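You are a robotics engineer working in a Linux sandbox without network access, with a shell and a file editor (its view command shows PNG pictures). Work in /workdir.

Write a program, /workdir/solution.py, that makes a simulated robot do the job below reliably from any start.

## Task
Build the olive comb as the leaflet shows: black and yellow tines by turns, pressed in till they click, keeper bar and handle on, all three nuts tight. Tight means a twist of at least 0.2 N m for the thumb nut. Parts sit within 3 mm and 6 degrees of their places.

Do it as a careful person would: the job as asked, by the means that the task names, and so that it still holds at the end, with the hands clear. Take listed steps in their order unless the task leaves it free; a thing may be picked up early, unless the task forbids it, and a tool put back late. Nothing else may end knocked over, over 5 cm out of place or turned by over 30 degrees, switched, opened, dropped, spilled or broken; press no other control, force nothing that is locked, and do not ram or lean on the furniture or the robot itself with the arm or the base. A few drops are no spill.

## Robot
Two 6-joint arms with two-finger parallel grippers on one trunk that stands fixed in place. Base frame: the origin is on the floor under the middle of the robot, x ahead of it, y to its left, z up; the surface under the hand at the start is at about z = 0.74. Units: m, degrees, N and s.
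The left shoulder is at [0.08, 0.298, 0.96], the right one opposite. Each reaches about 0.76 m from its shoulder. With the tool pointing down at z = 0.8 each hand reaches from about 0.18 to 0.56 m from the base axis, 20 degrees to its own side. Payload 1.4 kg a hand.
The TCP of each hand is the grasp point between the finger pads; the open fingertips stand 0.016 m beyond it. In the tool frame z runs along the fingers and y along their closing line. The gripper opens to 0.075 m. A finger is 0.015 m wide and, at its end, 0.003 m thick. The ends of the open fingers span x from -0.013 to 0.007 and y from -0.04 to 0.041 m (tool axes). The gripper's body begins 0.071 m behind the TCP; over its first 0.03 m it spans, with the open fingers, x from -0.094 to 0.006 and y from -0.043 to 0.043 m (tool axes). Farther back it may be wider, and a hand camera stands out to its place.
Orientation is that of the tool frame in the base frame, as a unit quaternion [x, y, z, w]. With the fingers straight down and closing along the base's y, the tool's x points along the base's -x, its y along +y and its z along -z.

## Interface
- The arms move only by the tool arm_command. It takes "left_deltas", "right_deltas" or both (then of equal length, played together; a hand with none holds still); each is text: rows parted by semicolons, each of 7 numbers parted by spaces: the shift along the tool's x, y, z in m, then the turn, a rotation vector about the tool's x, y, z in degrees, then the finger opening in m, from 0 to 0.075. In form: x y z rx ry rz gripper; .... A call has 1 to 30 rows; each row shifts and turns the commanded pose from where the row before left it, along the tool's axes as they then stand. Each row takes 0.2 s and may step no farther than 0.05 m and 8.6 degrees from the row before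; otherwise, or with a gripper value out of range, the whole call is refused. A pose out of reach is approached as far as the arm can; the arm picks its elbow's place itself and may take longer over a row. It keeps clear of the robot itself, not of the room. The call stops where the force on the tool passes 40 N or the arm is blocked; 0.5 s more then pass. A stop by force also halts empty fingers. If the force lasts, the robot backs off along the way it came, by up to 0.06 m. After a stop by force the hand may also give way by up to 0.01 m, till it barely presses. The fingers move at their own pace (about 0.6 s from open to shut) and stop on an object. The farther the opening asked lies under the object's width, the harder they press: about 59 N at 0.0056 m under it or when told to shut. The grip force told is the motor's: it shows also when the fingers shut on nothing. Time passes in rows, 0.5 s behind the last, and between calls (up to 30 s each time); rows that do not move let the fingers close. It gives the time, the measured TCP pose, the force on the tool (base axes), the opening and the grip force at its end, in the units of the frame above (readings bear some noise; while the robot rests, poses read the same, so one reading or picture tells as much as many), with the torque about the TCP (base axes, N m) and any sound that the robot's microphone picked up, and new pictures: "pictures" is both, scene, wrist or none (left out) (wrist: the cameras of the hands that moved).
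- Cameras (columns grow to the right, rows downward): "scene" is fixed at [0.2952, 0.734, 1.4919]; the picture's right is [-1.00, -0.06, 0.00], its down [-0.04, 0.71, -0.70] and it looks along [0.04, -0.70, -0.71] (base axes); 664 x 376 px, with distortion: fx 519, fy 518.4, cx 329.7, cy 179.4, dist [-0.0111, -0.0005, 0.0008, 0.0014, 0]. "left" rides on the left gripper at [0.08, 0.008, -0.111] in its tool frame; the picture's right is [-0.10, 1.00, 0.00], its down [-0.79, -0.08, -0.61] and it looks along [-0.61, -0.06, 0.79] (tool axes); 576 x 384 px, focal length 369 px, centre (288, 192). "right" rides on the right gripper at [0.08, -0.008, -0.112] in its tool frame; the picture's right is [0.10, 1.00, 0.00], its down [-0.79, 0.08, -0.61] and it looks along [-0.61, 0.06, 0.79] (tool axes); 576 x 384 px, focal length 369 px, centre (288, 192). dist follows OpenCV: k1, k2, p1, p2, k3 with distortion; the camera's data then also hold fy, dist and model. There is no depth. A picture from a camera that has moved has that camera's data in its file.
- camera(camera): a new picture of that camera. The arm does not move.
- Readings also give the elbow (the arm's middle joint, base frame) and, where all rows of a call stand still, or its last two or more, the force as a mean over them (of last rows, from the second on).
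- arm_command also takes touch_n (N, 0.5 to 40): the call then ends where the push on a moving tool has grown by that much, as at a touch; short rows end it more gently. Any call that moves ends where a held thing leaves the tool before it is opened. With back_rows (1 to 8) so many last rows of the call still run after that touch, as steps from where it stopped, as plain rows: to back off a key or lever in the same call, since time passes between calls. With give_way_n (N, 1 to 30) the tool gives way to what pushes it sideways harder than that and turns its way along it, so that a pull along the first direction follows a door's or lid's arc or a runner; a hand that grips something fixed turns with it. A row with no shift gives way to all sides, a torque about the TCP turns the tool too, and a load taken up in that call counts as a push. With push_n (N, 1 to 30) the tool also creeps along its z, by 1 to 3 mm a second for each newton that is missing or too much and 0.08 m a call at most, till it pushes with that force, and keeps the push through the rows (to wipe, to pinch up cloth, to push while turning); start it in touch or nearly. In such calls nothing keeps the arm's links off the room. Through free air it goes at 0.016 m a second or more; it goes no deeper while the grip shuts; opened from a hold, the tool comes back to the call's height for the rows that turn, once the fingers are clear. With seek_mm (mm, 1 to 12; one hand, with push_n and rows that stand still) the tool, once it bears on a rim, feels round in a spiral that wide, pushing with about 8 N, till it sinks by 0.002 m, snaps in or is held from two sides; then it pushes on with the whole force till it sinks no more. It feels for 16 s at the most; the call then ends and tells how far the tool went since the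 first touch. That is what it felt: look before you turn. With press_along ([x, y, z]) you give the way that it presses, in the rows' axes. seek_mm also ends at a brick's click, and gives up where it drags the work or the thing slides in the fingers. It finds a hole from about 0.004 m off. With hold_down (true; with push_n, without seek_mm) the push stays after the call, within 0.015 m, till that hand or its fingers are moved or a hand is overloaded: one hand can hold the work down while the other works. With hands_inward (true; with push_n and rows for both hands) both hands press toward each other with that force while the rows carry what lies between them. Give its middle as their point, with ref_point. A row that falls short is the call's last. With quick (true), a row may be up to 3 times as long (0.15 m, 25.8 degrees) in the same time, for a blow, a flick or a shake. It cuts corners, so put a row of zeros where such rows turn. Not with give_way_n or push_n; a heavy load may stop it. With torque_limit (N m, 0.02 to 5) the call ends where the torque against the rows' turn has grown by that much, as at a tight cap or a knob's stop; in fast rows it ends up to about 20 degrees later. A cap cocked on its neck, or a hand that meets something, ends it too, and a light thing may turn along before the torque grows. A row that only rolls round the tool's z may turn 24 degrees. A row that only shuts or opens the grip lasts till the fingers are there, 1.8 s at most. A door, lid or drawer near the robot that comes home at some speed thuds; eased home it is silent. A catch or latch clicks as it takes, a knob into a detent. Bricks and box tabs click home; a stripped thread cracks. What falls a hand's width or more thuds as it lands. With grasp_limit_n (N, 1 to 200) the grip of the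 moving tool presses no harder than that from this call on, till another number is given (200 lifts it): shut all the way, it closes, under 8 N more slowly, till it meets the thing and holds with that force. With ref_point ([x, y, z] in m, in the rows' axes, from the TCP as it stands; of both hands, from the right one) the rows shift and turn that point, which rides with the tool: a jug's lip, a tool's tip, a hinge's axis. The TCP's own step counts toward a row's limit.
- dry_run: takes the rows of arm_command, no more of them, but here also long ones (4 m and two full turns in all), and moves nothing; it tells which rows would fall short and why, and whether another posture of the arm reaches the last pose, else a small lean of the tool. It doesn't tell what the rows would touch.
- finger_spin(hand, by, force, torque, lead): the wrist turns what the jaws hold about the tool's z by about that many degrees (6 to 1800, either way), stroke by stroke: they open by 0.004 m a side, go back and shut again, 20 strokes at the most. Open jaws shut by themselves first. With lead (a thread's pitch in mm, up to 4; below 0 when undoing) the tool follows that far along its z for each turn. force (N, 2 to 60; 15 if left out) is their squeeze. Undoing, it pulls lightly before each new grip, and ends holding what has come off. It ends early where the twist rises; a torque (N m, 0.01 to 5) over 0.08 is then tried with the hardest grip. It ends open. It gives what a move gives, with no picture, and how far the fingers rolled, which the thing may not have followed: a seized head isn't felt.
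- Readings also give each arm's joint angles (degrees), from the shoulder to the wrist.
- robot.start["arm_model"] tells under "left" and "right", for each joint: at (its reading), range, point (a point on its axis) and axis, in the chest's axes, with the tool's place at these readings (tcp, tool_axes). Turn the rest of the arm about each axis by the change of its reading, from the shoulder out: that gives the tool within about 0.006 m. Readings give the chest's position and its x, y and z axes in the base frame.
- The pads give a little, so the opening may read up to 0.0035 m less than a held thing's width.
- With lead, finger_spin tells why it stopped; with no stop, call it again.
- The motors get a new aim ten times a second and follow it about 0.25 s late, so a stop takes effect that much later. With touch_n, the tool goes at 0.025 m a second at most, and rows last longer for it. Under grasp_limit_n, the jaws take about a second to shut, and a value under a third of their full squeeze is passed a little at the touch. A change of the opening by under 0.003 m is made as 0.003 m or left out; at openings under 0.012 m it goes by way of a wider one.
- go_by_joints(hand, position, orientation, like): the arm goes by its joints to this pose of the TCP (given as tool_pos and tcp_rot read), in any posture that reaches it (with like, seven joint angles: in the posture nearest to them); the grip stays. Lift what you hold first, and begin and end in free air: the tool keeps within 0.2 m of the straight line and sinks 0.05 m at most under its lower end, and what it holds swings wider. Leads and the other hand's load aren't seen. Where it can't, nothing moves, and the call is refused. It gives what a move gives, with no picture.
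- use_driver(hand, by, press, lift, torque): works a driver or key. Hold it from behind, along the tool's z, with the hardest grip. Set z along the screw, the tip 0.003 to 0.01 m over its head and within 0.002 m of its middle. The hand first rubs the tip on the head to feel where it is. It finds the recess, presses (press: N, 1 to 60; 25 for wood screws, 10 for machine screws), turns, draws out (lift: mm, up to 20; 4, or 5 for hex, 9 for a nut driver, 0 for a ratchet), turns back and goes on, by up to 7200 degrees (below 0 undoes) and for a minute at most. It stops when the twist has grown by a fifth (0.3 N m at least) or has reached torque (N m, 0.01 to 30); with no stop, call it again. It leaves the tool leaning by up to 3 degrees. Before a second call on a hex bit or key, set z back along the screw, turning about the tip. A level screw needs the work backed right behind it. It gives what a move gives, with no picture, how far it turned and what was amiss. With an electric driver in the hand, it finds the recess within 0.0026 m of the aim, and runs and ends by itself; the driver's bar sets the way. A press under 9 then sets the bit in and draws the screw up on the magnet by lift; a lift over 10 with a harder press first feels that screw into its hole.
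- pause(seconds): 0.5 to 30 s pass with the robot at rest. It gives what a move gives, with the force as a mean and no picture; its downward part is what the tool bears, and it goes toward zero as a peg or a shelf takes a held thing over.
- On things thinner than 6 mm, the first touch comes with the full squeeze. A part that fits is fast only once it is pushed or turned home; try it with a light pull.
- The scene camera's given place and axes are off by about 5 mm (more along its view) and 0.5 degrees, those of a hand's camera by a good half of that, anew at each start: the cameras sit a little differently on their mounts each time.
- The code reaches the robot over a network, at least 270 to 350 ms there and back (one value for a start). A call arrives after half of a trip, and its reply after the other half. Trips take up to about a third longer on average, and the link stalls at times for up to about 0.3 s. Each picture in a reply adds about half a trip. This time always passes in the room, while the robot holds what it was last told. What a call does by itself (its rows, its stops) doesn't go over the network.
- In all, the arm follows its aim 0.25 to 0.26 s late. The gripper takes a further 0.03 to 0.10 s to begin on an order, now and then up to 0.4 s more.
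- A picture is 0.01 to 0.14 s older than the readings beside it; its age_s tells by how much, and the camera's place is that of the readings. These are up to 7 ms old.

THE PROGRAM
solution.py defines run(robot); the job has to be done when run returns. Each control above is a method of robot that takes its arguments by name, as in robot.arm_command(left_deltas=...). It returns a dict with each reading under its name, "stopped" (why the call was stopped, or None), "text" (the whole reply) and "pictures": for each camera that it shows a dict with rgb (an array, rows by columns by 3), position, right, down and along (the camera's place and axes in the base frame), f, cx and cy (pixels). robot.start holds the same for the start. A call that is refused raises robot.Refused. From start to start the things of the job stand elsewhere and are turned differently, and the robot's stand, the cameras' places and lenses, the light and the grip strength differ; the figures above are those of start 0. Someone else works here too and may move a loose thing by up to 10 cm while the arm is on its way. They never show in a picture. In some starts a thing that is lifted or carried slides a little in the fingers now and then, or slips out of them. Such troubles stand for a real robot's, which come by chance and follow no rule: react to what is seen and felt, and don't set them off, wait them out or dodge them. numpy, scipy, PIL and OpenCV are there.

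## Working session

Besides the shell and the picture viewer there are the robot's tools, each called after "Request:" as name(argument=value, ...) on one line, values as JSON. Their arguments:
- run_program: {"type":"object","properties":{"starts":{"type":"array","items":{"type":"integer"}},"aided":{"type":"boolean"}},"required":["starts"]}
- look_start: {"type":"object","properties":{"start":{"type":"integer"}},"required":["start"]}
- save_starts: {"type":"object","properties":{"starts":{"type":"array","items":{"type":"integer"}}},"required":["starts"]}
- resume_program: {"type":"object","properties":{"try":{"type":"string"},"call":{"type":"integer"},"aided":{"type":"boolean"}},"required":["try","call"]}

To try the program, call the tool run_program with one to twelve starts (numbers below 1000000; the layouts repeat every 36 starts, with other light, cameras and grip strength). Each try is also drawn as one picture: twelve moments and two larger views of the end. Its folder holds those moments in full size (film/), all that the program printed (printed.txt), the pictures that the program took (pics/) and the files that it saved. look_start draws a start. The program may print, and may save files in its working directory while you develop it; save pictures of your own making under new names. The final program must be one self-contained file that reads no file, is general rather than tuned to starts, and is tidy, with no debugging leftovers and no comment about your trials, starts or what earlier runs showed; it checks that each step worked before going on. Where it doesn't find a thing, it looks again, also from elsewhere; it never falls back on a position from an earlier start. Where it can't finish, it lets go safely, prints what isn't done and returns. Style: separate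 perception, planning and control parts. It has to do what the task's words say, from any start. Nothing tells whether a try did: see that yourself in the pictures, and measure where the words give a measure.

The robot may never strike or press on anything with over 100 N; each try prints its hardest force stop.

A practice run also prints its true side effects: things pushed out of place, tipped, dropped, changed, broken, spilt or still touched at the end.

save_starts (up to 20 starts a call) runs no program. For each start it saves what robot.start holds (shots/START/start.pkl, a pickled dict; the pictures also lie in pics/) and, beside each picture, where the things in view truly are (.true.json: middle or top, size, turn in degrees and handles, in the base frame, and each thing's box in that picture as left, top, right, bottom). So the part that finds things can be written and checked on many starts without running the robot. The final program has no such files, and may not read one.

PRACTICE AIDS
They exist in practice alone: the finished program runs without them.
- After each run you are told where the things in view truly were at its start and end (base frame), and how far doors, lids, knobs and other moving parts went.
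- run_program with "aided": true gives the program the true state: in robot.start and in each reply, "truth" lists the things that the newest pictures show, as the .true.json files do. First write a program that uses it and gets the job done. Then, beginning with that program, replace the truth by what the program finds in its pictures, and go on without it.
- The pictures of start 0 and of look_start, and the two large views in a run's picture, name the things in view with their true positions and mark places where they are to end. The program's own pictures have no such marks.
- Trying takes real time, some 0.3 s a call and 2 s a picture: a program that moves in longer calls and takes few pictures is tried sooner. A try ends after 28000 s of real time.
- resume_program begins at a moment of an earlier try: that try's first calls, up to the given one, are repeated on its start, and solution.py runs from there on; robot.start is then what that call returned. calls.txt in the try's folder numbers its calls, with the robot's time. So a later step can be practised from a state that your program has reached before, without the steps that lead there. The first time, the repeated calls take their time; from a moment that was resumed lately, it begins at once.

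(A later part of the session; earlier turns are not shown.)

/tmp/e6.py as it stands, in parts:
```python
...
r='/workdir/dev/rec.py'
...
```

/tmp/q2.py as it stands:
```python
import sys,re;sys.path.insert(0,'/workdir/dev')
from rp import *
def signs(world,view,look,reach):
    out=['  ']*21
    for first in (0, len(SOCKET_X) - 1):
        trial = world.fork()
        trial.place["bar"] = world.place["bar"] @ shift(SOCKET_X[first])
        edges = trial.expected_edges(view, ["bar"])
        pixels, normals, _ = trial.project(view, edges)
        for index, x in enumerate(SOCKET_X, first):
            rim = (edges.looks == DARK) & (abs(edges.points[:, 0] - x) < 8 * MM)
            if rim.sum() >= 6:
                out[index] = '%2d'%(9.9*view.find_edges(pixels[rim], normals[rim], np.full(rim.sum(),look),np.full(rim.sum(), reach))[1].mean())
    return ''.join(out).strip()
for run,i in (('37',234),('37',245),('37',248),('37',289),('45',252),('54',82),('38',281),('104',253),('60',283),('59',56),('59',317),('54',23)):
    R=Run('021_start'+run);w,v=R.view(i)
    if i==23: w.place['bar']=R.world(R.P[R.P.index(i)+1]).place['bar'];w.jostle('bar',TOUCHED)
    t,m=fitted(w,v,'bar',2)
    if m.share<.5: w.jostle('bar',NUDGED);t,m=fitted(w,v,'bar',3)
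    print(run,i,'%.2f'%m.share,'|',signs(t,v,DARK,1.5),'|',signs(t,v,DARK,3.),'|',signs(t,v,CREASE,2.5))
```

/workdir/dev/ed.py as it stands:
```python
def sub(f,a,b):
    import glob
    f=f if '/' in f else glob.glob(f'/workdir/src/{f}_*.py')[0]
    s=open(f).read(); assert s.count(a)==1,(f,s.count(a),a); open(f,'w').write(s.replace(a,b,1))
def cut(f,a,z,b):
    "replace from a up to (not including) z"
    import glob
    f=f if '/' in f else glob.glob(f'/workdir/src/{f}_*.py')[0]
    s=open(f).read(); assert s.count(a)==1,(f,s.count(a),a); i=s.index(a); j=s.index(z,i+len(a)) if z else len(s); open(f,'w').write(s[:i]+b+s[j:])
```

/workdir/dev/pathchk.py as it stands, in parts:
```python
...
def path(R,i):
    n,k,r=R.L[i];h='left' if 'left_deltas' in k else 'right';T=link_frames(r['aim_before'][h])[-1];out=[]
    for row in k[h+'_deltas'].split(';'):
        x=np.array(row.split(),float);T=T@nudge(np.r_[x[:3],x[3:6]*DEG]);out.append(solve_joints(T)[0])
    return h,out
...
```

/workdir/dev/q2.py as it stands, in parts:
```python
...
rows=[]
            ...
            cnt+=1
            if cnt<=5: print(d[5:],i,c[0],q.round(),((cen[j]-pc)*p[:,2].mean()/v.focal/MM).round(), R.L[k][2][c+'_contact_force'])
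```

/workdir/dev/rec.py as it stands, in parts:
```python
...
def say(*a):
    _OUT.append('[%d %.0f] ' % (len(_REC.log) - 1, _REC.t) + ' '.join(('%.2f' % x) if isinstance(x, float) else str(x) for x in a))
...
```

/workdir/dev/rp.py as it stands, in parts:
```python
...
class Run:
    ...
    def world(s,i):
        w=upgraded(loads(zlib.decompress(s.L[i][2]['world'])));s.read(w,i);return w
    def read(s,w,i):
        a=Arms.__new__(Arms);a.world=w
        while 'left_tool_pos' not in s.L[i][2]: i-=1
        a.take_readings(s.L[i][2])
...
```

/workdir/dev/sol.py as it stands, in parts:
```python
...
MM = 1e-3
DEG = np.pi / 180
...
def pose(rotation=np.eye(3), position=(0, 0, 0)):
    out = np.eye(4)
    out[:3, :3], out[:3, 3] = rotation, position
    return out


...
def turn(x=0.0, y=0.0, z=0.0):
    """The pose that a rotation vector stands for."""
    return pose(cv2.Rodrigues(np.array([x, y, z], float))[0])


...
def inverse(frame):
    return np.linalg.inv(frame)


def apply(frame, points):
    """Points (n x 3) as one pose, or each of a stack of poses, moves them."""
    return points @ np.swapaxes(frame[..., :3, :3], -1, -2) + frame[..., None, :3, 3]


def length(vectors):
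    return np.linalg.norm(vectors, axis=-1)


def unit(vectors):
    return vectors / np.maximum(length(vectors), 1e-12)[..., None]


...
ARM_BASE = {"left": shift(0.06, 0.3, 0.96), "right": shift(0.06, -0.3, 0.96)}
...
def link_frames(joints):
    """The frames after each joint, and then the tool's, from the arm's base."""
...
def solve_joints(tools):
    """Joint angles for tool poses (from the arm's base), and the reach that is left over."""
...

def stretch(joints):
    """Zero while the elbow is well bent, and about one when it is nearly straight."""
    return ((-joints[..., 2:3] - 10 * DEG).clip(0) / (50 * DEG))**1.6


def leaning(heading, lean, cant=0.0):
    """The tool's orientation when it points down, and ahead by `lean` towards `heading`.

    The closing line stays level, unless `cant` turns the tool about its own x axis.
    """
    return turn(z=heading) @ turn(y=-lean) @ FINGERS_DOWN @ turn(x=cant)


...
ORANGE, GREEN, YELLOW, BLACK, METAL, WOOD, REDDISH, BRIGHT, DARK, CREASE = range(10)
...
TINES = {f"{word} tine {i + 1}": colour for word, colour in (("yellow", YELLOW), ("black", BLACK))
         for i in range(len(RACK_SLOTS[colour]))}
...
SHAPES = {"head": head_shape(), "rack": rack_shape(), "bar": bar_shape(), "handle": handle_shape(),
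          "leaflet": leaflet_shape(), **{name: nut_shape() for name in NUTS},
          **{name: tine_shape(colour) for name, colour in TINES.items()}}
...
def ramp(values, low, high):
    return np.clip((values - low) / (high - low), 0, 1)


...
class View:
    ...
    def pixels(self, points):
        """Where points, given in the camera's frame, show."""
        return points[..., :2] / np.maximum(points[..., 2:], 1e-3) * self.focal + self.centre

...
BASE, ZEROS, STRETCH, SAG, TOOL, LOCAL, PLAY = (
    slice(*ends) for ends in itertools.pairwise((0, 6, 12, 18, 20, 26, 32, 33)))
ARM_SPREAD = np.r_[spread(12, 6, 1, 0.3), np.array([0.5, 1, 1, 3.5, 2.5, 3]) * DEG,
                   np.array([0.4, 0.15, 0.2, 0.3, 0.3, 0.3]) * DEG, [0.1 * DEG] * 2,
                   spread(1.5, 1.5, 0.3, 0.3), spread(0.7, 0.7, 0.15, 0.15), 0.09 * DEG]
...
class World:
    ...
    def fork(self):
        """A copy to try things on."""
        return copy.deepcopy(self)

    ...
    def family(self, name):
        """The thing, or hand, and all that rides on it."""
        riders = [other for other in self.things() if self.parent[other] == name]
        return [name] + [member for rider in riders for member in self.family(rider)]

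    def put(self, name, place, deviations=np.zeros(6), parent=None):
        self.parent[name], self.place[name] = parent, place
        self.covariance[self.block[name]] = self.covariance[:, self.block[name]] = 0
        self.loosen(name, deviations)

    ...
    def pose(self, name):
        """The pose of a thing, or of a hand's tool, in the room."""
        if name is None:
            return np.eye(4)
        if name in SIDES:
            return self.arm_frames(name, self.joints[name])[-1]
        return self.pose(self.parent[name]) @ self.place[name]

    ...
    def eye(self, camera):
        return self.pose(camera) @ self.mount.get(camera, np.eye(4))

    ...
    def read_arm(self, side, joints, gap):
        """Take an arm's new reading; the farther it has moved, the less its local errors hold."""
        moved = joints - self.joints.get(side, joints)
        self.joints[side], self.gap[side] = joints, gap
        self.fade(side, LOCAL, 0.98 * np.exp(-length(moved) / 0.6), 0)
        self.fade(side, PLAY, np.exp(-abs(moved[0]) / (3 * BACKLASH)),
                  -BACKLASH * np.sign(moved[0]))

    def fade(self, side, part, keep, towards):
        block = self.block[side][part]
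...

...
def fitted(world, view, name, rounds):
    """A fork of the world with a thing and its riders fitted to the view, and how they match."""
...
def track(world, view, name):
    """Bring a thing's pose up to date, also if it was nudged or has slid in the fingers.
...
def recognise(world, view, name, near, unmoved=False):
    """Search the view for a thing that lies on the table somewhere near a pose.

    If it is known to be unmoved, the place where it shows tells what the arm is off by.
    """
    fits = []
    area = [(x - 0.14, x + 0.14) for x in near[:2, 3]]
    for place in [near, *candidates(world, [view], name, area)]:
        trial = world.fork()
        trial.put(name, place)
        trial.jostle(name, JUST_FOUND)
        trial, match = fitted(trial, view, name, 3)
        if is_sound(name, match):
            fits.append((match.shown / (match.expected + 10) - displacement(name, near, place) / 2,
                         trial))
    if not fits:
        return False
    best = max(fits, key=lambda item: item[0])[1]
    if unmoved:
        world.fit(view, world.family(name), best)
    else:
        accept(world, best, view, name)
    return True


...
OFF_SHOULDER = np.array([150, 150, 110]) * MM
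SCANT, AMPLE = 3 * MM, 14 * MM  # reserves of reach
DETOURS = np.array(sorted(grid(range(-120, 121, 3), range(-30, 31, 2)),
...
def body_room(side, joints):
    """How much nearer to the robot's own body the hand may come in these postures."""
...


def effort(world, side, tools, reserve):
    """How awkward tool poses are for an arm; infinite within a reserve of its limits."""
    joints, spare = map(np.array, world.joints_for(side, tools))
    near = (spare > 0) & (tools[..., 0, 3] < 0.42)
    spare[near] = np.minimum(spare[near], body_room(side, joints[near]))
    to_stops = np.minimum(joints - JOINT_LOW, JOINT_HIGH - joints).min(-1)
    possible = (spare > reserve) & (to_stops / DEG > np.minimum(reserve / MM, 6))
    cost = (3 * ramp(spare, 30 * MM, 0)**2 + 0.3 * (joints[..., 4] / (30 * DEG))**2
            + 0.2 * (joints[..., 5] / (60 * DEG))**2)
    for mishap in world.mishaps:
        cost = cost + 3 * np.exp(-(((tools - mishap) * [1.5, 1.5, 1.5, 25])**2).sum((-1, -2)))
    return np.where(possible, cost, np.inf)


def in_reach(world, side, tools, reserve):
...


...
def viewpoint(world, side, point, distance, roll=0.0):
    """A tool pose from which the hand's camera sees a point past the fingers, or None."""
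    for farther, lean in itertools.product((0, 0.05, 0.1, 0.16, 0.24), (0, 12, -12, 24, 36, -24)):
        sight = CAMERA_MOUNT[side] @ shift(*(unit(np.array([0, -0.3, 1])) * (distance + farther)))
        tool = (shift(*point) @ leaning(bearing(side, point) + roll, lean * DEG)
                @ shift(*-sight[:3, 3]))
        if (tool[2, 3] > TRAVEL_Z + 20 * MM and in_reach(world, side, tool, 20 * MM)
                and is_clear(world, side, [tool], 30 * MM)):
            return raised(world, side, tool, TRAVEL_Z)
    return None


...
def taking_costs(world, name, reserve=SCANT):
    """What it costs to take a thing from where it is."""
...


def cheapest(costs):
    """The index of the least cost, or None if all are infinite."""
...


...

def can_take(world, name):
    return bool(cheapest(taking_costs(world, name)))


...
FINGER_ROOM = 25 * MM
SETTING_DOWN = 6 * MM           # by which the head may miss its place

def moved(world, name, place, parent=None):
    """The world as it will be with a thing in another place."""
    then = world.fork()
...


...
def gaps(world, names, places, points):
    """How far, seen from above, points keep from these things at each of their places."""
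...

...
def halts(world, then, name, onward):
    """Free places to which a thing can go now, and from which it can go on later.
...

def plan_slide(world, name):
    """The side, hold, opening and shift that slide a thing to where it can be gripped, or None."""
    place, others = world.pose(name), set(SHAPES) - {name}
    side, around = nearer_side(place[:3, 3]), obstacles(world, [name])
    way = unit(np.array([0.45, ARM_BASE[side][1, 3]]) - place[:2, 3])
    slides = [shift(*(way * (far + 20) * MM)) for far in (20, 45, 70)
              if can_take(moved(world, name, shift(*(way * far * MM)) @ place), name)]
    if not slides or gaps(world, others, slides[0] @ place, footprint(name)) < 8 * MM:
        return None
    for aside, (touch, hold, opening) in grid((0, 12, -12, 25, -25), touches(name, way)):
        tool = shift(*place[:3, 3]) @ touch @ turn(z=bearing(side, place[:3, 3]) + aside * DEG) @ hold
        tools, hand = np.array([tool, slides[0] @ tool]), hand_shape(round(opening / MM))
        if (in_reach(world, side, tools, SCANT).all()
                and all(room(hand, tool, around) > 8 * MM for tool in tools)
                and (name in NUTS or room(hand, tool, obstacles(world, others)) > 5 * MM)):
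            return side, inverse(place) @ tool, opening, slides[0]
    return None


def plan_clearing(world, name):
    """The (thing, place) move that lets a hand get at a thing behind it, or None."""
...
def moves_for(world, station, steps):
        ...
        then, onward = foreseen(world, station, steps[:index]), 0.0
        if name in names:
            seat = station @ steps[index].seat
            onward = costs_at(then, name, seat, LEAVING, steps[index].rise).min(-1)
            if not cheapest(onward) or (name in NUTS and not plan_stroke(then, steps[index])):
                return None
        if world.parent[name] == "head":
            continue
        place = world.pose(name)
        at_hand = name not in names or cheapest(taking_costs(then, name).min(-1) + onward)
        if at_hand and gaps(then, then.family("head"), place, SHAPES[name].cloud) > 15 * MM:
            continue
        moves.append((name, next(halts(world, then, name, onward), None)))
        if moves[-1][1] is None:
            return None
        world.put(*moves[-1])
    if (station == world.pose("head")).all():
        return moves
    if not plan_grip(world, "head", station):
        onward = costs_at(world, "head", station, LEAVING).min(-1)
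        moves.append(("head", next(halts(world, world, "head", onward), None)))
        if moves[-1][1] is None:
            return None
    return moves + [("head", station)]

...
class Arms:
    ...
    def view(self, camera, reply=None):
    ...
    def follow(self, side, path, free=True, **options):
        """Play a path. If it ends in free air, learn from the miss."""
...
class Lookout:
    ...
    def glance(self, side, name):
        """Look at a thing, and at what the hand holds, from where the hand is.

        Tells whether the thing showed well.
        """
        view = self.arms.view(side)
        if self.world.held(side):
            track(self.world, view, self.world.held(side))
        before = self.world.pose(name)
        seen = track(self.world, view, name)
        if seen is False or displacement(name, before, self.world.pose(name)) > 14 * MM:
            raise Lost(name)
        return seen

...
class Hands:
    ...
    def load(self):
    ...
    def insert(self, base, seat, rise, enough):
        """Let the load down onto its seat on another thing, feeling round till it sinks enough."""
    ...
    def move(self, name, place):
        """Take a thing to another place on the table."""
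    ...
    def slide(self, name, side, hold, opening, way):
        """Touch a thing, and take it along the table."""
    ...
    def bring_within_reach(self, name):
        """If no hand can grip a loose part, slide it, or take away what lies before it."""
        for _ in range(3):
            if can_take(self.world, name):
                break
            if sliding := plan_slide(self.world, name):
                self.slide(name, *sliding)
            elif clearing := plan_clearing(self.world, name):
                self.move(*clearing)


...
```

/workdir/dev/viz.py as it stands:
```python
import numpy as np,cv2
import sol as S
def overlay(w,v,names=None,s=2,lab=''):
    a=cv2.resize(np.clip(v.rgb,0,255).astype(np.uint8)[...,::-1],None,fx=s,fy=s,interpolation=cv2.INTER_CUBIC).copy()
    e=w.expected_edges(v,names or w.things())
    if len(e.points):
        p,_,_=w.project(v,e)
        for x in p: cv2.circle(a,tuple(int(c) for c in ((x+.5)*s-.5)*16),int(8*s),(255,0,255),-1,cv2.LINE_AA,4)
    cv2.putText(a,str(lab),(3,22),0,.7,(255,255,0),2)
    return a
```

```bash
cd /workdir && export OMP_NUM_THREADS=1 && python - <<'E'
s=open('dev/q2.py').read()
s=s.replace("if cnt<=5: print(d[5:],i,c[0],q.round(),((cen[j]-pc)*p[:,2].mean()/v.focal/MM).round(), R.L[k][2][c+'_contact_force'])",
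"""T=link_frames(w.joints[c])[-1]; sp=solve_joints(T)[1]; e=w.errors[c]
            sp2=solve_joints(inverse(ARM_BASE[c])@w.pose(c))[1]
            if min(sp,sp2)<0.028: rows.append((sp2/MM,'%s %d %s %s off %s spare %.0f truespare %.0f j %s base %s'%(d[5:],i,c[0],q[1:3].round(),((cen[j]-pc)*p[:,2].mean()/v.focal/MM).round(),sp/MM,sp2/MM,(e[ZEROS]/DEG).round(1),(e[:3]/MM).round())))""")
s+="\nfor r in sorted(rows): print(re.sub(' +',' ',r[1]))\n"
open('dev/q2.py','w').write(s)
E
python dev/q2.py
```

```text
023_start44 460 r [ 80. -72.] off [15. 17.] spare 1 truespare -2 j [-0.3 0.5 0.5 1.8 0.7 1.4] base [ 4. 2. -2.]
023_start44 508 r [ 79. -70.] off [15. 16.] spare 1 truespare -1 j [-0.3 0.5 0.5 1.9 0.7 1.4] base [ 4. 2. -2.]
023_start44 454 r [ 78. -66.] off [22. 8.] spare 2 truespare -1 j [-0.3 0.5 0.5 1.8 0.7 1.4] base [ 5. 2. -2.]
023_start44 478 r [ 78. -67.] off [25. 9.] spare 2 truespare -1 j [-0.3 0.5 0.5 1.9 0.7 1.4] base [ 5. 2. -2.]
023_start44 502 r [ 78. -67.] off [23. 9.] spare 2 truespare -1 j [-0.3 0.5 0.5 1.9 0.7 1.4] base [ 5. 2. -2.]
023_start44 490 r [ 77. -66.] off [24. 9.] spare 2 truespare -1 j [-0.3 0.5 0.5 1.9 0.7 1.4] base [ 4. 2. -2.]
021_start106 70 r [ 83. -58.] off [ 5. 12.] spare 7 truespare -1 j [ 0. 0.3 0.5 3.9 -1.9 -3.8] base [ 8. 3. -3.]
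023_start44 472 r [ 77. -65.] off [14. 14.] spare 2 truespare 0 j [-0.3 0.5 0.5 1.8 0.7 1.4] base [ 5. 2. -2.]
021_start106 62 r [ 81. -56.] off [18. 10.] spare 8 truespare 0 j [-0. 0.3 0.6 3.9 -1.9 -3.6] base [ 9. 3. -3.]
023_start44 466 r [ 77. -64.] off [22. 8.] spare 3 truespare 0 j [-0.3 0.5 0.5 1.8 0.7 1.4] base [ 5. 2. -2.]
021_start106 140 r [ 81. -58.] off [ 6. 12.] spare 7 truespare 0 j [ 0.1 0.4 0.1 4.4 -2. -4.3] base [ 8. 1. -5.]
023_start44 496 r [ 78. -66.] off [12. 15.] spare 2 truespare 0 j [-0.3 0.5 0.5 1.9 0.7 1.4] base [ 4. 2. -2.]
023_start44 484 r [ 77. -65.] off [16. 14.] spare 2 truespare 0 j [-0.3 0.5 0.5 1.9 0.7 1.4] base [ 4. 2. -2.]
023_start106 135 r [ 79. -56.] off [13. 13.] spare 8 truespare 1 j [-0.1 0.2 0.5 3.8 -2. -3. ] base [ 7. 5. -3.]
023_start106 87 r [ 79. -56.] off [12. 11.] spare 8 truespare 1 j [-0.1 0.2 0.5 3.9 -2. -3.1] base [ 7. 5. -3.]
023_start106 127 r [ 79. -56.] off [18. 11.] spare 8 truespare 1 j [-0.1 0.2 0.5 3.8 -2. -3. ] base [ 7. 5. -3.]
023_start44 448 r [ 77. -64.] off [12. 12.] spare 3 truespare 1 j [-0.3 0.4 0.5 1.8 0.7 1.4] base [ 4. 1. -2.]
023_start106 95 r [ 78. -55.] off [19. 10.] spare 9 truespare 2 j [-0.1 0.2 0.5 3.9 -2. -3.1] base [ 7. 5. -3.]
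023_start106 55 r [ 78. -54.] off [12. 11.] spare 9 truespare 2 j [-0. 0.2 0.5 4. -2. -3.1] base [ 8. 5. -3.]
021_start44 795 r [ 77. -61.] off [16. 10.] spare 5 truespare 2 j [-0.3 1.1 0. 2. 0.6 1.2] base [ 5. -1. -4.]
023_start106 119 r [ 78. -55.] off [12. 11.] spare 9 truespare 2 j [-0.1 0.2 0.5 3.8 -2. -3. ] base [ 7. 5. -3.]
023_start106 103 r [ 78. -54.] off [12. 11.] spare 9 truespare 2 j [-0.1 0.2 0.5 3.9 -2. -3.1] base [ 7. 5. -3.]
023_start106 111 r [ 78. -54.] off [18. 10.] spare 9 truespare 3 j [-0.1 0.2 0.5 3.9 -2. -3.1] base [ 7. 5. -3.]
021_start106 148 r [ 79. -53.] off [22. 11.] spare 10 truespare 3 j [ 0.1 0.4 0. 4.5 -2. -4.4] base [ 8. 1. -5.]
023_start106 79 r [ 77. -54.] off [17. 11.] spare 10 truespare 3 j [-0.1 0.2 0.5 3.8 -2. -3.1] base [ 7. 5. -3.]
023_start106 71 r [ 78. -53.] off [12. 10.] spare 10 truespare 3 j [-0. 0.2 0.5 3.9 -2. -3.1] base [ 8. 5. -3.]
023_start106 63 r [ 77. -53.] off [17. 10.] spare 11 truespare 4 j [-0. 0.2 0.5 3.9 -2. -3.1] base [ 8. 5. -3.]
023_start106 47 r [ 77. -53.] off [17. 10.] spare 11 truespare 4 j [-0. 0.2 0.6 4. -2. -3.1] base [ 8. 5. -4.]
023_start44 442 r [ 74. -59.] off [16. 9.] spare 5 truespare 4 j [-0.3 0.4 0.5 1.8 0.7 1.4] base [ 4. 1. -2.]
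015_start44 760 r [ 77. -60.] off [16. 11.] spare 5 truespare 5 j [-0.2 0.8 0.3 1.7 0.6 1.3] base [ 3. 5. -1.]
021_start106 116 r [ 77. -47.] off [18. 12.] spare 16 truespare 9 j [ 0.1 0.4 0.1 4.4 -2. -4.2] base [ 8. 2. -5.]
021_start106 132 r [ 76. -47.] off [16. 9.] spare 17 truespare 9 j [ 0.1 0.4 0.1 4.4 -2. -4.3] base [ 8. 1. -5.]
021_start59 1389 r [ 73. -49.] off [-0. -3.] spare 15 truespare 9 j [-0.1 0.7 0.3 1. -0.9 0. ] base [ 5. -9. -3.]
015_start45 418 r [ 79. -61.] off [-0. 0.] spare 5 truespare 10 j [ 0.1 0.3 0.5 0.2 -0.7 5.5] base [-4. 0. -1.]
021_start106 100 r [ 76. -46.] off [16. 7.] spare 18 truespare 11 j [ 0. 0.4 0.4 4.1 -2. -3.9] base [ 8. 2. -4.]
015_start41 274 l [ 70. -45.] off [-1. 0.] spare 19 truespare 11 j [-0.1 -0.3 0.5 3.8 0.5 1.9] base [ 9. -2. -6.]
021_start106 156 r [ 76. -45.] off [5. 7.] spare 19 truespare 13 j [ 0.1 0.4 0. 4.5 -2. -4.4] base [ 8. 1. -5.]
018_start54 134 l [ 66. -39.] off [ 1. -1.] spare 27 truespare 13 j [-0.2 0.9 -0.1 2.9 1.6 0.8] base [13. -2. 1.]
018_start47 363 r [ 70. -46.] off [ 1. -0.] spare 18 truespare 16 j [-0.1 0.1 -0.2 4.9 1.8 3.9] base [ 4. 4. -6.]
015_start40 315 r [ 68. -42.] off [-0. 0.] spare 23 truespare 17 j [ 0. 0.4 0.5 1.6 -0. 1. ] base [ 7. 1. -0.]
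021_start104 267 r [ 70. -42.] off [-1. -3.] spare 24 truespare 17 j [ 0.1 0.3 0.4 1.5 -0.7 0.3] base [ 8. -1. -3.]
015_start46 268 r [ 74. -50.] off [2. 1.] spare 14 truespare 17 j [ 0.3 0.5 0.3 -1.3 -0.1 0.8] base [-2. -3. 0.]
021_start60 57 r [ 76. -45.] off [-0. -1.] spare 20 truespare 18 j [-0.2 -0.1 0.4 -1.4 0.9 1.1] base [3. 0. 1.]
021_start106 124 r [ 74. -40.] off [4. 6.] spare 26 truespare 19 j [ 0.1 0.4 0.2 4.3 -2. -4.2] base [ 8. 1. -4.]
015_start42 61 r [ 78. -47.] off [1. 1.] spare 17 truespare 20 j [ 0. 0. 0.1 -2.7 -2.8 3.7] base [-3. 0. 3.]
021_start60 552 r [ 75. -42.] off [-1. -0.] spare 23 truespare 22 j [ 0.1 0. -0.2 -0.8 0.9 1.3] base [ 2. -0. -2.]
021_start106 108 r [ 74. -38.] off [3. 5.] spare 28 truespare 22 j [ 0.1 0.3 0.4 4.1 -2. -4. ] base [ 8. 2. -4.]
015_start36 390 l [ 65. -36.] off [-1. -0.] spare 31 truespare 22 j [ 0.1 -0. 0.4 3.6 -0.3 -1.9] base [14. -2. -6.]
015_start44 70 r [ 70. -38.] off [ 0. -1.] spare 29 truespare 22 j [-0.2 0.2 0.3 2.1 0.5 1.2] base [ 8. -3. -2.]
015_start39 614 r [ 65. -37.] off [ 1. -1.] spare 30 truespare 23 j [-0.2 0.3 -0.2 3.1 2. -2.3] base [ 7. -1. -4.]
023_start38 427 r [ 62. -39.] off [-1. -1.] spare 27 truespare 24 j [-0.3 0.9 0.2 1.8 3.2 2.6] base [ 4. -3. -5.]
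021_start44 803 r [ 71. -40.] off [ 0. -2.] spare 26 truespare 24 j [-0.3 1.1 0. 2. 0.6 1.2] base [ 5. -1. -4.]
018_start54 411 l [ 66. -35.] off [-0. -1.] spare 33 truespare 24 j [-0.2 0.7 -0.2 3.1 1.8 0.8] base [11. -3. -2.]
021_start38 738 r [ 67. -39.] off [1. 1.] spare 27 truespare 24 j [-0.2 1.1 0.1 1.9 2.7 2.4] base [ 0. -7. -6.]
021_start54 129 r [ 78. -50.] off [10. 14.] spare 14 truespare 24 j [ 0.3 -0.8 0.5 -4.7 -0.9 3. ] base [-11. 1. 2.]
018_start60 86 r [ 74. -40.] off [-0. -0.] spare 25 truespare 25 j [-0.2 0.2 -0.1 -1.1 0.9 1.3] base [ 0. 1. -0.]
021_start44 71 r [ 69. -37.] off [-0. -2.] spare 30 truespare 26 j [-0.2 0.6 0.5 1.9 0.6 1.2] base [ 7. -2. -1.]
023_start44 73 r [ 66. -38.] off [-1. 1.] spare 28 truespare 26 j [-0.2 0.6 0.8 1.9 0.7 1.4] base [ 5. -0. -1.]
015_start45 280 r [ 69. -44.] off [ 0. -0.] spare 20 truespare 26 j [ 0.1 0.2 0.3 0.4 -0.6 5.5] base [-4. -0. -2.]
023_start90 80 r [ 75. -52.] off [-4. 8.] spare 12 truespare 26 j [ 0.2 0.1 -0.1 -4.3 -1.1 2.7] base [-14. 3. 1.]
021_start104 833 r [ 66. -38.] off [-0. 0.] spare 29 truespare 27 j [ 0.2 0.6 0.1 1.6 -0.8 0.3] base [ 3. 5. -4.]
015_start42 78 r [ 75. -42.] off [-1. 1.] spare 23 truespare 27 j [ 0. 0.2 0. -2.7 -2.8 3.8] base [-2. 0. 3.]
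021_start44 814 r [ 65. -37.] off [ 0. -0.] spare 30 truespare 27 j [-0.3 1.1 0. 2. 0.6 1.2] base [ 5. -1. -4.]
015_start42 72 r [ 75. -41.] off [-1. 0.] spare 24 truespare 27 j [ 0. 0.1 0.1 -2.7 -2.8 3.8] base [-2. 0. 3.]
015_start42 96 r [ 75. -41.] off [-2. 0.] spare 24 truespare 27 j [ 0. 0.3 -0.2 -2.6 -2.8 3.7] base [-3. 0. 2.]
015_start42 90 r [ 75. -41.] off [-2. 1.] spare 24 truespare 27 j [ 0. 0.2 -0.1 -2.7 -2.8 3.7] base [-2. 0. 2.]
021_start50 291 r [ 66. -38.] off [1. 0.] spare 28 truespare 27 j [ 0. 0.7 -0. 0.7 -1.6 -2.8] base [-1. -1. -4.]
021_start37 352 r [ 67. -39.] off [-1. -0.] spare 27 truespare 28 j [-0.1 0.9 0.7 -0.5 1. 1.4] base [-1. -2. -2.]
021_start54 121 r [ 78. -47.] off [3. 4.] spare 17 truespare 29 j [ 0.2 -1. 0.5 -4.6 -1. 3. ] base [-11. 2. 1.]
021_start54 113 r [ 75. -43.] off [2. 2.] spare 21 truespare 33 j [ 0.2 -1.1 0.5 -4.5 -0.9 3.1] base [-11. 2. 1.]
021_start45 838 r [ 68. -39.] off [ 2. -1.] spare 27 truespare 36 j [ 0.1 0.6 0.3 0.4 -1. 5.4] base [-7. -4. -4.]
015_start44 442 l [ 69. -40.] off [ 1. -0.] spare 26 truespare 36 j [ 0.1 -0.1 0.4 -0.8 -1.5 1.7] base [-6. 8. -2.]
019_start90 119 r [ 68. -40.] off [-2. -3.] spare 25 truespare 36 j [ 0.3 -0.9 0.8 -4.4 -1.1 2.8] base [-11. 2. 1.]
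021_start51 73 r [ 74. -38.] off [-1. -0.] spare 28 truespare 36 j [-0.1 0.2 0.7 -2.3 0.2 -0.7] base [-5. 1. 1.]
023_start90 45 r [ 63. -39.] off [1. 1.] spare 27 truespare 39 j [ 0.2 -0.1 0.1 -4.3 -0.8 2.8] base [-14. 3. 0.]
```

```bash
cd /workdir && cat dev/epi.py; cat build.py; python - <<'E'
import pickle
L=pickle.load(open('/workdir/runs/023_start44/log.pkl','rb'))
print(L[441][1]); print(L[441][2]['text'])
E
```

```text
import sys; sys.path.insert(0,'dev')
from rp import *
from scipy.optimize import least_squares
R=Run(sys.argv[1]); sift=cv2.SIFT_create(contrastThreshold=.01)
w0=R.world(int(sys.argv[2].split(',')[0]))
def get(i):
    w=w0.fork(); R.read(w,i); w.errors['right'][PLAY]=0; w.errors['right'][LOCAL]=0; w,v=R.view(i,w)
    k,d=sift.detectAndCompute(v.rgb.mean(2).astype(np.uint8),1-cv2.dilate(v.hidden,np.ones((9,9),np.uint8))); return w,v,np.array([p.pt for p in k]),d
for pr in sys.argv[2:]:
    i,j=map(int,pr.split(',')); a,b=get(i),get(j); s=a[1].camera
    m=[x for x,y in cv2.BFMatcher().knnMatch(a[3],b[3],k=2) if x.distance<.7*y.distance]
    ra=unit(np.c_[(a[2][[x.queryIdx for x in m]]-a[1].centre)/a[1].focal,np.ones(len(m))]); rb=unit(np.c_[(b[2][[x.trainIdx for x in m]]-a[1].centre)/a[1].focal,np.ones(len(m))])
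    A,B=a[0].eye(s),b[0].eye(s); da=ra@A[:3,:3].T; db=rb@B[:3,:3].T
    # far points on plane x=X
    def res(p):
        t=(2000-A[0,3])/da[:,0]; P=A[:3,3]+da*t[:,None]; return (unit(P-B[:3,3])-db@turn(*p[:3])[:3,:3].T).ravel()/DEG
    up=(da[:,2]>-.16); da,db=da[up],db[up]; m=da
    if len(m)<5: print(i,j,"few"); continue
    r=least_squares(res,[0,0,0,2000.],loss='cauchy',f_scale=.15)
    print(i,j,len(m),'extra rot',r.x[:3]/DEG,'X %.2f'%r.x[3],'med res %.2f'%np.median(abs(r.fun)),'dj',(b[0].joints[s]-a[0].joints[s])/DEG)
# build.py [final | devmain [run snaplabel]]
import glob,sys,pickle,zlib,base64
s=''.join(open(f).read() for f in sorted(glob.glob('/workdir/src/*.py'))).rstrip()+'\n'
open('/workdir/dev/sol.py','w').write(s)
if len(sys.argv)>1:
    if sys.argv[1]!='final':
        snap=label=None;n=0
        if len(sys.argv)>2:
            label=sys.argv[3];n,b=pickle.load(open(glob.glob(f'/workdir/runs/{sys.argv[2]}/snaps.pkl')[0],'rb'))[label];snap=base64.b64encode(b).decode();print('resume at call',n)
        s+=open('/workdir/dev/rec.py').read()+open(f'/workdir/dev/{sys.argv[1]}.py').read()+f'\nSNAP_LABEL={label!r}\nSNAP={snap!r}\nSNAP_BASE={n}\n'
    compile(s,'s','exec')
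    open('/workdir/solution.py','w').write(s)
{'right_deltas': '-0.009901 -0.000031 0.002867 0.017986 -0.273283 0.068074 0.043000; -0.012347 -0.000691 0.008260 0.075174 -0.102675 0.145071 0.043000; -0.006345 -0.000764 0.005117 0.057225 -0.080522 0.110390 0.043000; -0.002038 -0.000423 0.002013 0.026542 -0.038051 0.051186 0.043000; -0.003569 0.000150 -0.001667 -0.049123 -0.840522 0.023705 0.043000; 0.004338 -0.000141 0.006712 0.007292 0.000022 0.001859 0.043000; 0.010238 -0.000360 0.011708 0.055539 0.812225 -0.020978 0.043000; 0.002040 -0.000063 0.003163 0.002414 0.000226 0.000595 0.043000; 0.000725 -0.000022 0.001116 0.000821 0.000085 0.000201 0.043000'}
time: 1140.6
left_tool_pos: [0.1984, 0.4952, 1.0005]
left_tcp_rot: [-0.448, 0.894, 0.012, -0.012]
left_contact_force: [2.0, 1.2, 0.5]
left_ft_torque: [0.01, -0.03, 0.02]
left_finger_gap: 0.0363
left_gripper_force: 0.0
left_joint angles: [-53.4, 3.1, 0.0, 97.0, 80.6, 91.8, -0.2]
left_elbow: [0.0797, 0.3271, 1.2239]
right_tool_pos: [0.6635, -0.4396, 0.8019]
right_tcp_rot: [0.138, 0.949, -0.038, 0.28]
right_contact_force: [-4.4, 0.8, 1.3]
right_ft_torque: [-0.01, -0.01, -0.04]
right_finger_gap: 0.0426
right_gripper_force: 0.1
right_joint angles: [-12.8, 74.2, 0.0, 30.6, 42.5, 91.7, 3.2]
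right_elbow: [0.327, -0.361, 1.032]
right joints allow a turn about the tool's z of: [110.0, -120.0]
chest position: [0.0001, -0.0, 0.96]
chest axes: [[1.0, 0.0, 0.0], [0.0, 1.0, 0.0], [0.0, 0.0, 1.0]]
```

```bash
cd /workdir && cat > dev/x9.py <<'E'
def main(job, rec, label):
    w, a = job.world, job.arms
    def go(j1, s, e):
        q = np.array([j1, s, e, -32.7 - s - e, -1.7, -3.2]) * DEG
        a.follow('right', np.linspace(w.joints['right'], q, 6)[1:])
        a.view('right'); say('AT', j1, s, e, (w.joints['right'] / DEG).round(1), a.reply['right_contact_force'])
    for s, e in ((72,-57),(70,-54),(68,-51),(66,-48),(64,-44),(61,-39),(58,-34),(61,-39),(64,-44),(66,-48),(68,-51),(70,-54),(72,-57),(74,-60),(68,-60),(60,-60),(50,-60),(50,-50),(50,-40),(50,-30),(50,-20)):
        go(-13, s, e)
E
python build.py x9 023_start44 trouble442
```

```text
resume at call 442
```

Request:
resume_program(try="023_start44", call=442, aided=true)

```text
start 44: the program ran to its end; ended at 1191 s after 42 calls; force stops 0; side effects: none; picture: runs/024_start44/film.png
truly, at the start (base frame, m): comb head middle [0.625, 0.048, 0.767], turned -89.0 degrees; keeper bar middle [0.425, -0.12, 0.746], turned -86.0 degrees; comb handle middle [0.499, -0.199, 0.753], turned 10.0 degrees; long tine middle [0.457, 0.351, 0.794], turned -79.0 degrees; long tine middle [0.464, 0.315, 0.794], turned -79.0 degrees; long tine middle [0.47, 0.28, 0.794], turned -79.0 degrees; long tine middle [0.477, 0.244, 0.794], turned -79.0 degrees; long tine middle [0.483, 0.209, 0.794], turned -79.0 degrees; long tine middle [0.49, 0.174, 0.794], turned -79.0 degrees; short tine middle [0.413, 0.324, 0.783], turned -79.0 degrees; short tine middle [0.42, 0.289, 0.783],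 turned -79.0 degrees; short tine middle [0.426, 0.253, 0.783], turned -79.0 degrees; short tine middle [0.433, 0.218, 0.783], turned -79.0 degrees; short tine middle [0.439, 0.183, 0.783], turned -79.0 degrees; thumb nut middle [0.702, -0.263, 0.748], turned 51.0 degrees; thumb nut middle [0.593, -0.358, 0.748], turned -52.0 degrees
truly, at the end (base frame, m): comb head middle [0.453, -0.072, 0.767], turned -63.0 degrees; keeper bar middle [0.483, -0.056, 0.774], turned -63.0 degrees; comb handle middle [0.368, -0.117, 0.753], turned -63.0 degrees; long tine middle [0.457, 0.351, 0.794], turned -79.0 degrees; long tine middle [0.464, 0.315, 0.794], turned -79.0 degrees; long tine middle [0.47, 0.28, 0.794], turned -79.0 degrees; long tine middle [0.477, 0.244, 0.794], turned -79.0 degrees; long tine middle [0.483, 0.209, 0.794], turned -79.0 degrees; long tine middle [0.49, 0.174, 0.794], turned -79.0 degrees; short tine middle [0.413, 0.324, 0.783], turned -79.0 degrees; short tine middle [0.42, 0.289, 0.783], turned -79.0 degrees; short tine middle [0.426, 0.253, 0.783], turned -79.0 degrees; short tine middle [0.433, 0.218, 0.783], turned -79.0 degrees; short tine middle [0.439, 0.183, 0.783], turned -79.0 degrees; thumb nut middle [0.548, -0.184, 0.789], turned -11.0 degrees; thumb nut middle [0.419, 0.071, 0.789], turned -59.0 degrees
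```

```bash
cd /workdir && export OMP_NUM_THREADS=1 && cat > dev/q3.py <<'E'
import sys; sys.path.insert(0,'dev')
from rp import *
from scipy.optimize import least_squares
R=Run(sys.argv[1]); sift=cv2.SIFT_create(contrastThreshold=.01)
P=[i for i in R.P if i>0]; w0=R.world(P[0])
def get(i):
    w=w0.fork(); R.read(w,i); w.errors['right'][PLAY]=0; w.errors['right'][LOCAL]=0; w.errors['right'][STRETCH]=0; w,v=R.view(i,w)
    k,d=sift.detectAndCompute(v.rgb.mean(2).astype(np.uint8),1-cv2.dilate(v.hidden,np.ones((9,9),np.uint8))); return w,v,np.array([p.pt for p in k]),d
a=get(P[int(sys.argv[2])])
for j in P:
    b=get(j); s='right'
    m=[x for x,y in cv2.BFMatcher().knnMatch(a[3],b[3],k=2) if x.distance<.7*y.distance]
    ra=unit(np.c_[(a[2][[x.queryIdx for x in m]]-a[1].centre)/a[1].focal,np.ones(len(m))]); rb=unit(np.c_[(b[2][[x.trainIdx for x in m]]-a[1].centre)/a[1].focal,np.ones(len(m))])
    A,B=a[0].eye(s),b[0].eye(s); da=ra@A[:3,:3].T; db=rb@B[:3,:3].T
    up=(da[:,2]>-.1); da,db=da[up],db[up]
    r=least_squares(lambda p:(da-db@turn(*p)[:3,:3].T).ravel()/DEG,[0,0,0.],loss='cauchy',f_scale=.15)
    w,v=b[:2]; n='nut 1'
    p=apply(inverse(w.eye(s))@w.pose(n),SHAPES[n].solids[1].corners)
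    pc=v.pixels(p).mean(0); g=((v.maps[GREEN]>0.5)&(v.hidden==0)).astype(np.uint8); nn,lab,st,cen=cv2.connectedComponentsWithStats(g)
    ok=[k for k in range(1,nn) if st[k,4]>200 and length(cen[k]-pc)<90]
    print(j,(w.joints[s]/DEG).round(1),len(da),'rot',r.x/DEG,[((cen[k]-pc)*p[:,2].mean()/v.focal/MM).round() for k in ok])
E
python dev/q3.py 024 6
```

```text
2 [-12.9  71.9 -57.8 -47.6  -1.8  -3.1] 9 rot [ 0.18  0.21 -1.27] [array([13.,  9.])]
4 [-13.2  70.  -54.2 -48.9  -1.6  -3.1] 8 rot [-0.01  0.28 -1.06] [array([10.,  7.])]
6 [-12.9  68.  -51.2 -49.5  -1.6  -3.2] 21 rot [-0.09  0.17 -0.59] [array([6., 4.])]
8 [-13.2  65.5 -47.1 -51.2  -1.7  -3.1] 17 rot [ 0.11 -0.02 -0.31] [array([2., 2.])]
10 [-12.6  63.9 -43.5 -52.9  -1.8  -3.3] 20 rot [-0.75  0.71 -0.2 ] [array([2., 2.])]
12 [-12.9  60.9 -38.7 -54.9  -1.6  -3.2] 70 rot [-0.37  0.36 -0.13] [array([-1.,  1.])]
14 [-13.   58.2 -34.3 -56.6  -1.7  -3.2] 135 rot [0. 0. 0.] [array([-1.,  1.])]
16 [-12.9  60.3 -38.2 -55.1  -1.7  -3.2] 28 rot [ 0.   -0.07 -0.1 ] [array([-1.,  0.])]
18 [-13.   63.9 -43.5 -53.1  -1.6  -3.2] 27 rot [-0.8   0.66 -0.03] [array([-1.,  0.])]
20 [-12.9  66.2 -48.7 -50.1  -1.8  -3.2] 24 rot [ 0.22 -0.24 -0.1 ] [array([0., 2.])]
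22 [-12.9  68.4 -52.  -49.   -1.8  -3.3] 13 rot [ 0.06  0.14 -0.39] [array([4., 4.])]
24 [-13.   69.8 -53.4 -49.2  -1.7  -3.2] 14 rot [-0.02  0.09 -0.68] [array([6., 5.])]
26 [-12.6  73.1 -59.1 -46.5  -1.6  -3.2] 12 rot [-0.03  0.42 -1.18] [array([12.,  9.])]
28 [-13.4  73.9 -59.9 -47.3  -1.6  -3.2] 10 rot [-0.07  0.66 -1.25] [array([12., 10.])]
30 [-13.2  66.4 -57.6 -42.   -1.7  -3.3] 10 rot [ 0.11  0.32 -1.25] [array([12., 11.])]
32 [-13.   60.6 -60.8 -31.9  -1.7  -3. ] 30 rot [ 0.2   0.14 -1.36] []
34 [-13.   51.  -61.4 -21.8  -1.7  -3. ] 30 rot [ 0.29 -0.06 -1.29] []
36 [-13.2  48.4 -47.7 -34.3  -1.8  -3.5] 21 rot [ 1.18 -1.31 -0.25] []
38 [-13.   49.6 -39.  -43.1  -1.8  -3.1] 20 rot [ 9.7  -8.94  0.44] [array([2., 8.])]
40 [-12.9  50.1 -28.9 -53.7  -1.8  -3.3] 41 rot [ 0.48 -0.5  -0.23] [array([2., 1.])]
42 [-13.1  49.6 -20.5 -62.   -1.6  -3. ] 30 rot [ 0.96 -1.01 -0.08] [array([-0.,  1.])]
```

```bash
cd /workdir && export OMP_NUM_THREADS=1 && cp -r src src_v3 && python - <<'E'
import sys; sys.path.insert(0,'dev')
from ed import *
cut('a','def stretch(joints):','def leaning','''def stretch(joints):
    """Zero while the elbow is well bent, and one when it is nearly straight."""
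    return np.interp(joints[..., 2:3], [-58 * DEG, -34 * DEG], [1, 0])


''')
sub('c','np.array([0.4, 0.15, 0.2, 0.3, 0.3, 0.3]) * DEG','np.array([1.2, 0.8, 1, 0.8, 0.3, 0.3]) * DEG')
sub('c','''        self.fade(side, PLAY,''','''        self.fade(side, STRETCH, np.exp(-abs(moved[2]) / 1.5), 0)
        self.fade(side, PLAY,''')
sub('c','''    area = [(x - 0.14, x + 0.14) for x in near[:2, 3]]
''','''    area = near[:2, 3:] + np.array([-1, 1]) * (45 * MM if unmoved else 140 * MM)
''')
sub('g','''        seen = track(self.world, view, name)
        if seen is False or''','''        seen = track(self.world, view, name)
        if not seen and stretch(self.world.joints[side]) > 0.1:
            seen = recognise(self.world, view, name, before, unmoved=True) or seen
        if seen is False or''')
sub('d','SCANT, AMPLE = 3 * MM, 14 * MM  # reserves of reach','SCANT, AMPLE = 4 * MM, 26 * MM  # reserves of reach; a stretched arm strays from its readings')
sub('d','np.minimum(spare[near], body_room(side, joints[near]))','np.minimum(spare[near], 2 * body_room(side, joints[near]))')
sub('d','3 * ramp(spare, 30 * MM, 0)**2','5 * ramp(spare, 45 * MM, 0)**2')
sub('d','in_reach(world, side, tool, 20 * MM)','in_reach(world, side, tool, 36 * MM)')
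sub('e','SETTING_DOWN = 6 * MM ','SETTING_DOWN = 7 * MM ')
sub('e','''def can_take(world, name):
    return bool(cheapest(taking_costs(world, name)))''','''def can_take(world, name, reserve=SCANT):
    return bool(cheapest(taking_costs(world, name, reserve)))''')
cut('e','''        place = world.pose(name)
        at_hand =''','''    if (station == world.pose("head")).all():''','''        clear = gaps(then, then.family("head"), world.pose(name), SHAPES[name].cloud) > 15 * MM
        at_hand = {reserve: clear and (name not in names or cheapest(
            taking_costs(then, name, reserve).min(-1) + onward)) for reserve in (SCANT, AMPLE)}
        if at_hand[SCANT if name in TINES else AMPLE]:
            continue
        halt = next(halts(world, then, name, onward), None)
        if halt is not None:
            moves.append((name, halt))
            world.put(name, halt)
        elif not at_hand[SCANT]:
            return None
''')
sub('e','def plan_slide(world, name):','def plan_slide(world, name, reserve=SCANT):')
sub('e','@ place), name)]','@ place), name, reserve)]')
sub('e','in_reach(world, side, tools, SCANT).all()','in_reach(world, side, tools, reserve).all()')
cut('g','''        """If no hand can grip a loose part''','''

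# ====''','''        """If no hand can grip a loose part well, slide it, or take away what lies before it."""
        for reserve in (AMPLE, SCANT, SCANT, SCANT):
            if can_take(self.world, name, reserve):
                break
            if sliding := plan_slide(self.world, name, reserve):
                self.slide(name, *sliding)
            elif reserve == SCANT and (clearing := plan_clearing(self.world, name)):
                self.move(*clearing)
''')
E
python build.py; cat > dev/q1.py <<'E'
import sys; sys.path.insert(0,'dev')
from rp import *
for run,n,ids in (('023_start44','nut 1',(442,448,454,460)),('023_start106','nut 2',(47,55)),('021_start106','nut 1',(62,70,100,108,116,124,156)),('021_start54','nut 3',(113,121,129)),('015_start42','nut 3',(72,78)),('018_start54','handle',(328,)),('019_start90','bar',(148,)),('015_start45','nut 3',(418,)),('015_start40','nut 3',(309,))):
    R=Run(run)
    for i in ids:
        w,v=R.view(i); c=v.camera
        w.fade(c,STRETCH,0,0); b=w.pose(n); t=w.pose(c)
        seen=track(w,v,n); r=None
        if not seen and stretch(w.joints[c])>.1: r=recognise(w,v,n,b,True)
        m=fitted(w,v,n,1)[1]
        print(run,i,(w.joints[c][2]/DEG).round(),seen,r,m,'thing',((w.pose(n)-b)[:3,3]/MM).round(1),'tool',((w.pose(c)-t)[:3,3]/MM).round(1),(w.errors[c][STRETCH]/DEG).round(1))
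E
python dev/q1.py
```

```text
023_start44 442 -60.0 True None Match(expected=55, shown=55) thing [ 0.1 -0.  -0. ] tool [ -8.7 -15.6  -5.9] [-1.6  0.2  0.6  0.4 -0.   0. ]
023_start44 448 -64.0 True None Match(expected=50, shown=49) thing [ 0.2  0.  -0. ] tool [ -8.2 -14.3  -7.3] [-1.5  0.4  0.6  0.3 -0.   0. ]
023_start44 454 -67.0 False True Match(expected=46, shown=46) thing [ 0.3  0.  -0. ] tool [-11.  -19.6  -8.5] [-2.   0.4  0.7  0.5 -0.   0. ]
023_start44 460 -71.0 True None Match(expected=53, shown=51) thing [ 6.5  4.5 -0. ] tool [ -7.4 -13.4  -8.2] [-1.4  0.5  0.5  0.2 -0.   0. ]
023_start106 47 -53.0 False True Match(expected=53, shown=49) thing [ 1.8  0.2 -0. ] tool [ -2.4 -18.4  -8.2] [-1.9  0.4  0.7  0.3 -0.   0. ]
023_start106 55 -55.0 True None Match(expected=51, shown=51) thing [ 6.7  6.  -0. ] tool [ -2.3 -12.   -8.7] [-1.1  0.5  0.6  0.1 -0.   0. ]
021_start106 62 -56.0 False False Match(expected=55, shown=9) thing [0. 0. 0.] tool [0. 0. 0.] [0. 0. 0. 0. 0. 0.]
021_start106 70 -58.0 None True Match(expected=38, shown=23) thing [-0.1  0.   0. ] tool [ -2.7 -11.   -9.8] [-0.9  0.5  0.5  0.1 -0.  -0. ]
021_start106 100 -46.0 False False Match(expected=53, shown=9) thing [0. 0. 0.] tool [0. 0. 0.] [0. 0. 0. 0. 0. 0.]
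021_start106 108 -38.0 None True Match(expected=52, shown=30) thing [-0.1 -0.   0. ] tool [-1.7  0.3 -3.8] [ 0.2  1.   1.   0.3 -0.  -0. ]
021_start106 116 -47.0 False False Match(expected=55, shown=4) thing [0. 0. 0.] tool [0. 0. 0.] [0. 0. 0. 0. 0. 0.]
021_start106 124 -40.0 True None Match(expected=52, shown=37) thing [-0.1  0.1  0. ] tool [-2.  -1.3 -4.9] [-0.3  1.   0.9  0.2 -0.   0. ]
021_start106 156 -45.0 None True Match(expected=51, shown=24) thing [-0.1  0.   0. ] tool [-2.  -3.  -5.4] [-0.5  0.6  0.6  0.1 -0.   0. ]
021_start54 113 -43.0 True None Match(expected=50, shown=40) thing [ 7.8  1.8 -0. ] tool [-0.3 -0.8 -0.3] [-0.2  0.   0.1  0.  -0.  -0. ]
021_start54 121 -47.0 True None Match(expected=51, shown=49) thing [-0.3  0.1  0. ] tool [-1.5 -3.6 -3.7] [-0.5  0.4  0.3  0.   0.   0. ]
021_start54 129 -50.0 False False Match(expected=55, shown=11) thing [0. 0. 0.] tool [0. 0. 0.] [0. 0. 0. 0. 0. 0.]
015_start42 72 -41.0 True None Match(expected=47, shown=46) thing [11.6  0.7 -0. ] tool [-0.  -0.9  0.9] [-0.2 -0.2 -0.1 -0.   0.  -0. ]
015_start42 78 -42.0 True None Match(expected=51, shown=40) thing [ 0.8  0.  -0. ] tool [-0.4  1.2 -0.8] [ 0.3  0.1  0.2  0.1  0.  -0. ]
018_start54 328 -65.0 True None Match(expected=199, shown=162) thing [-1.2  0.   0. ] tool [ 9.8 -7.6 -6.7] [-1.1  1.1 -0.9 -1.8  0.1 -0.1]
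019_start90 148 -57.0 True None Match(expected=338, shown=328) thing [-40.3  -0.6   0. ] tool [ 1.6 -6.  -2.7] [-0.4  0.8 -1.  -0.4 -0.3 -0.1]
015_start45 418 -61.0 True None Match(expected=63, shown=63) thing [ 0.1 -0.  -0. ] tool [-1.1  1.  -0.5] [ 0.1 -0.   0.1  0.1 -0.   0. ]
015_start40 309 -46.0 False True Match(expected=64, shown=16) thing [ 0.   0.2 -0. ] tool [ 10.  -27.7  19.1] [-5.1 -2.1 -2.6 -0.8 -0.1  0. ]
```

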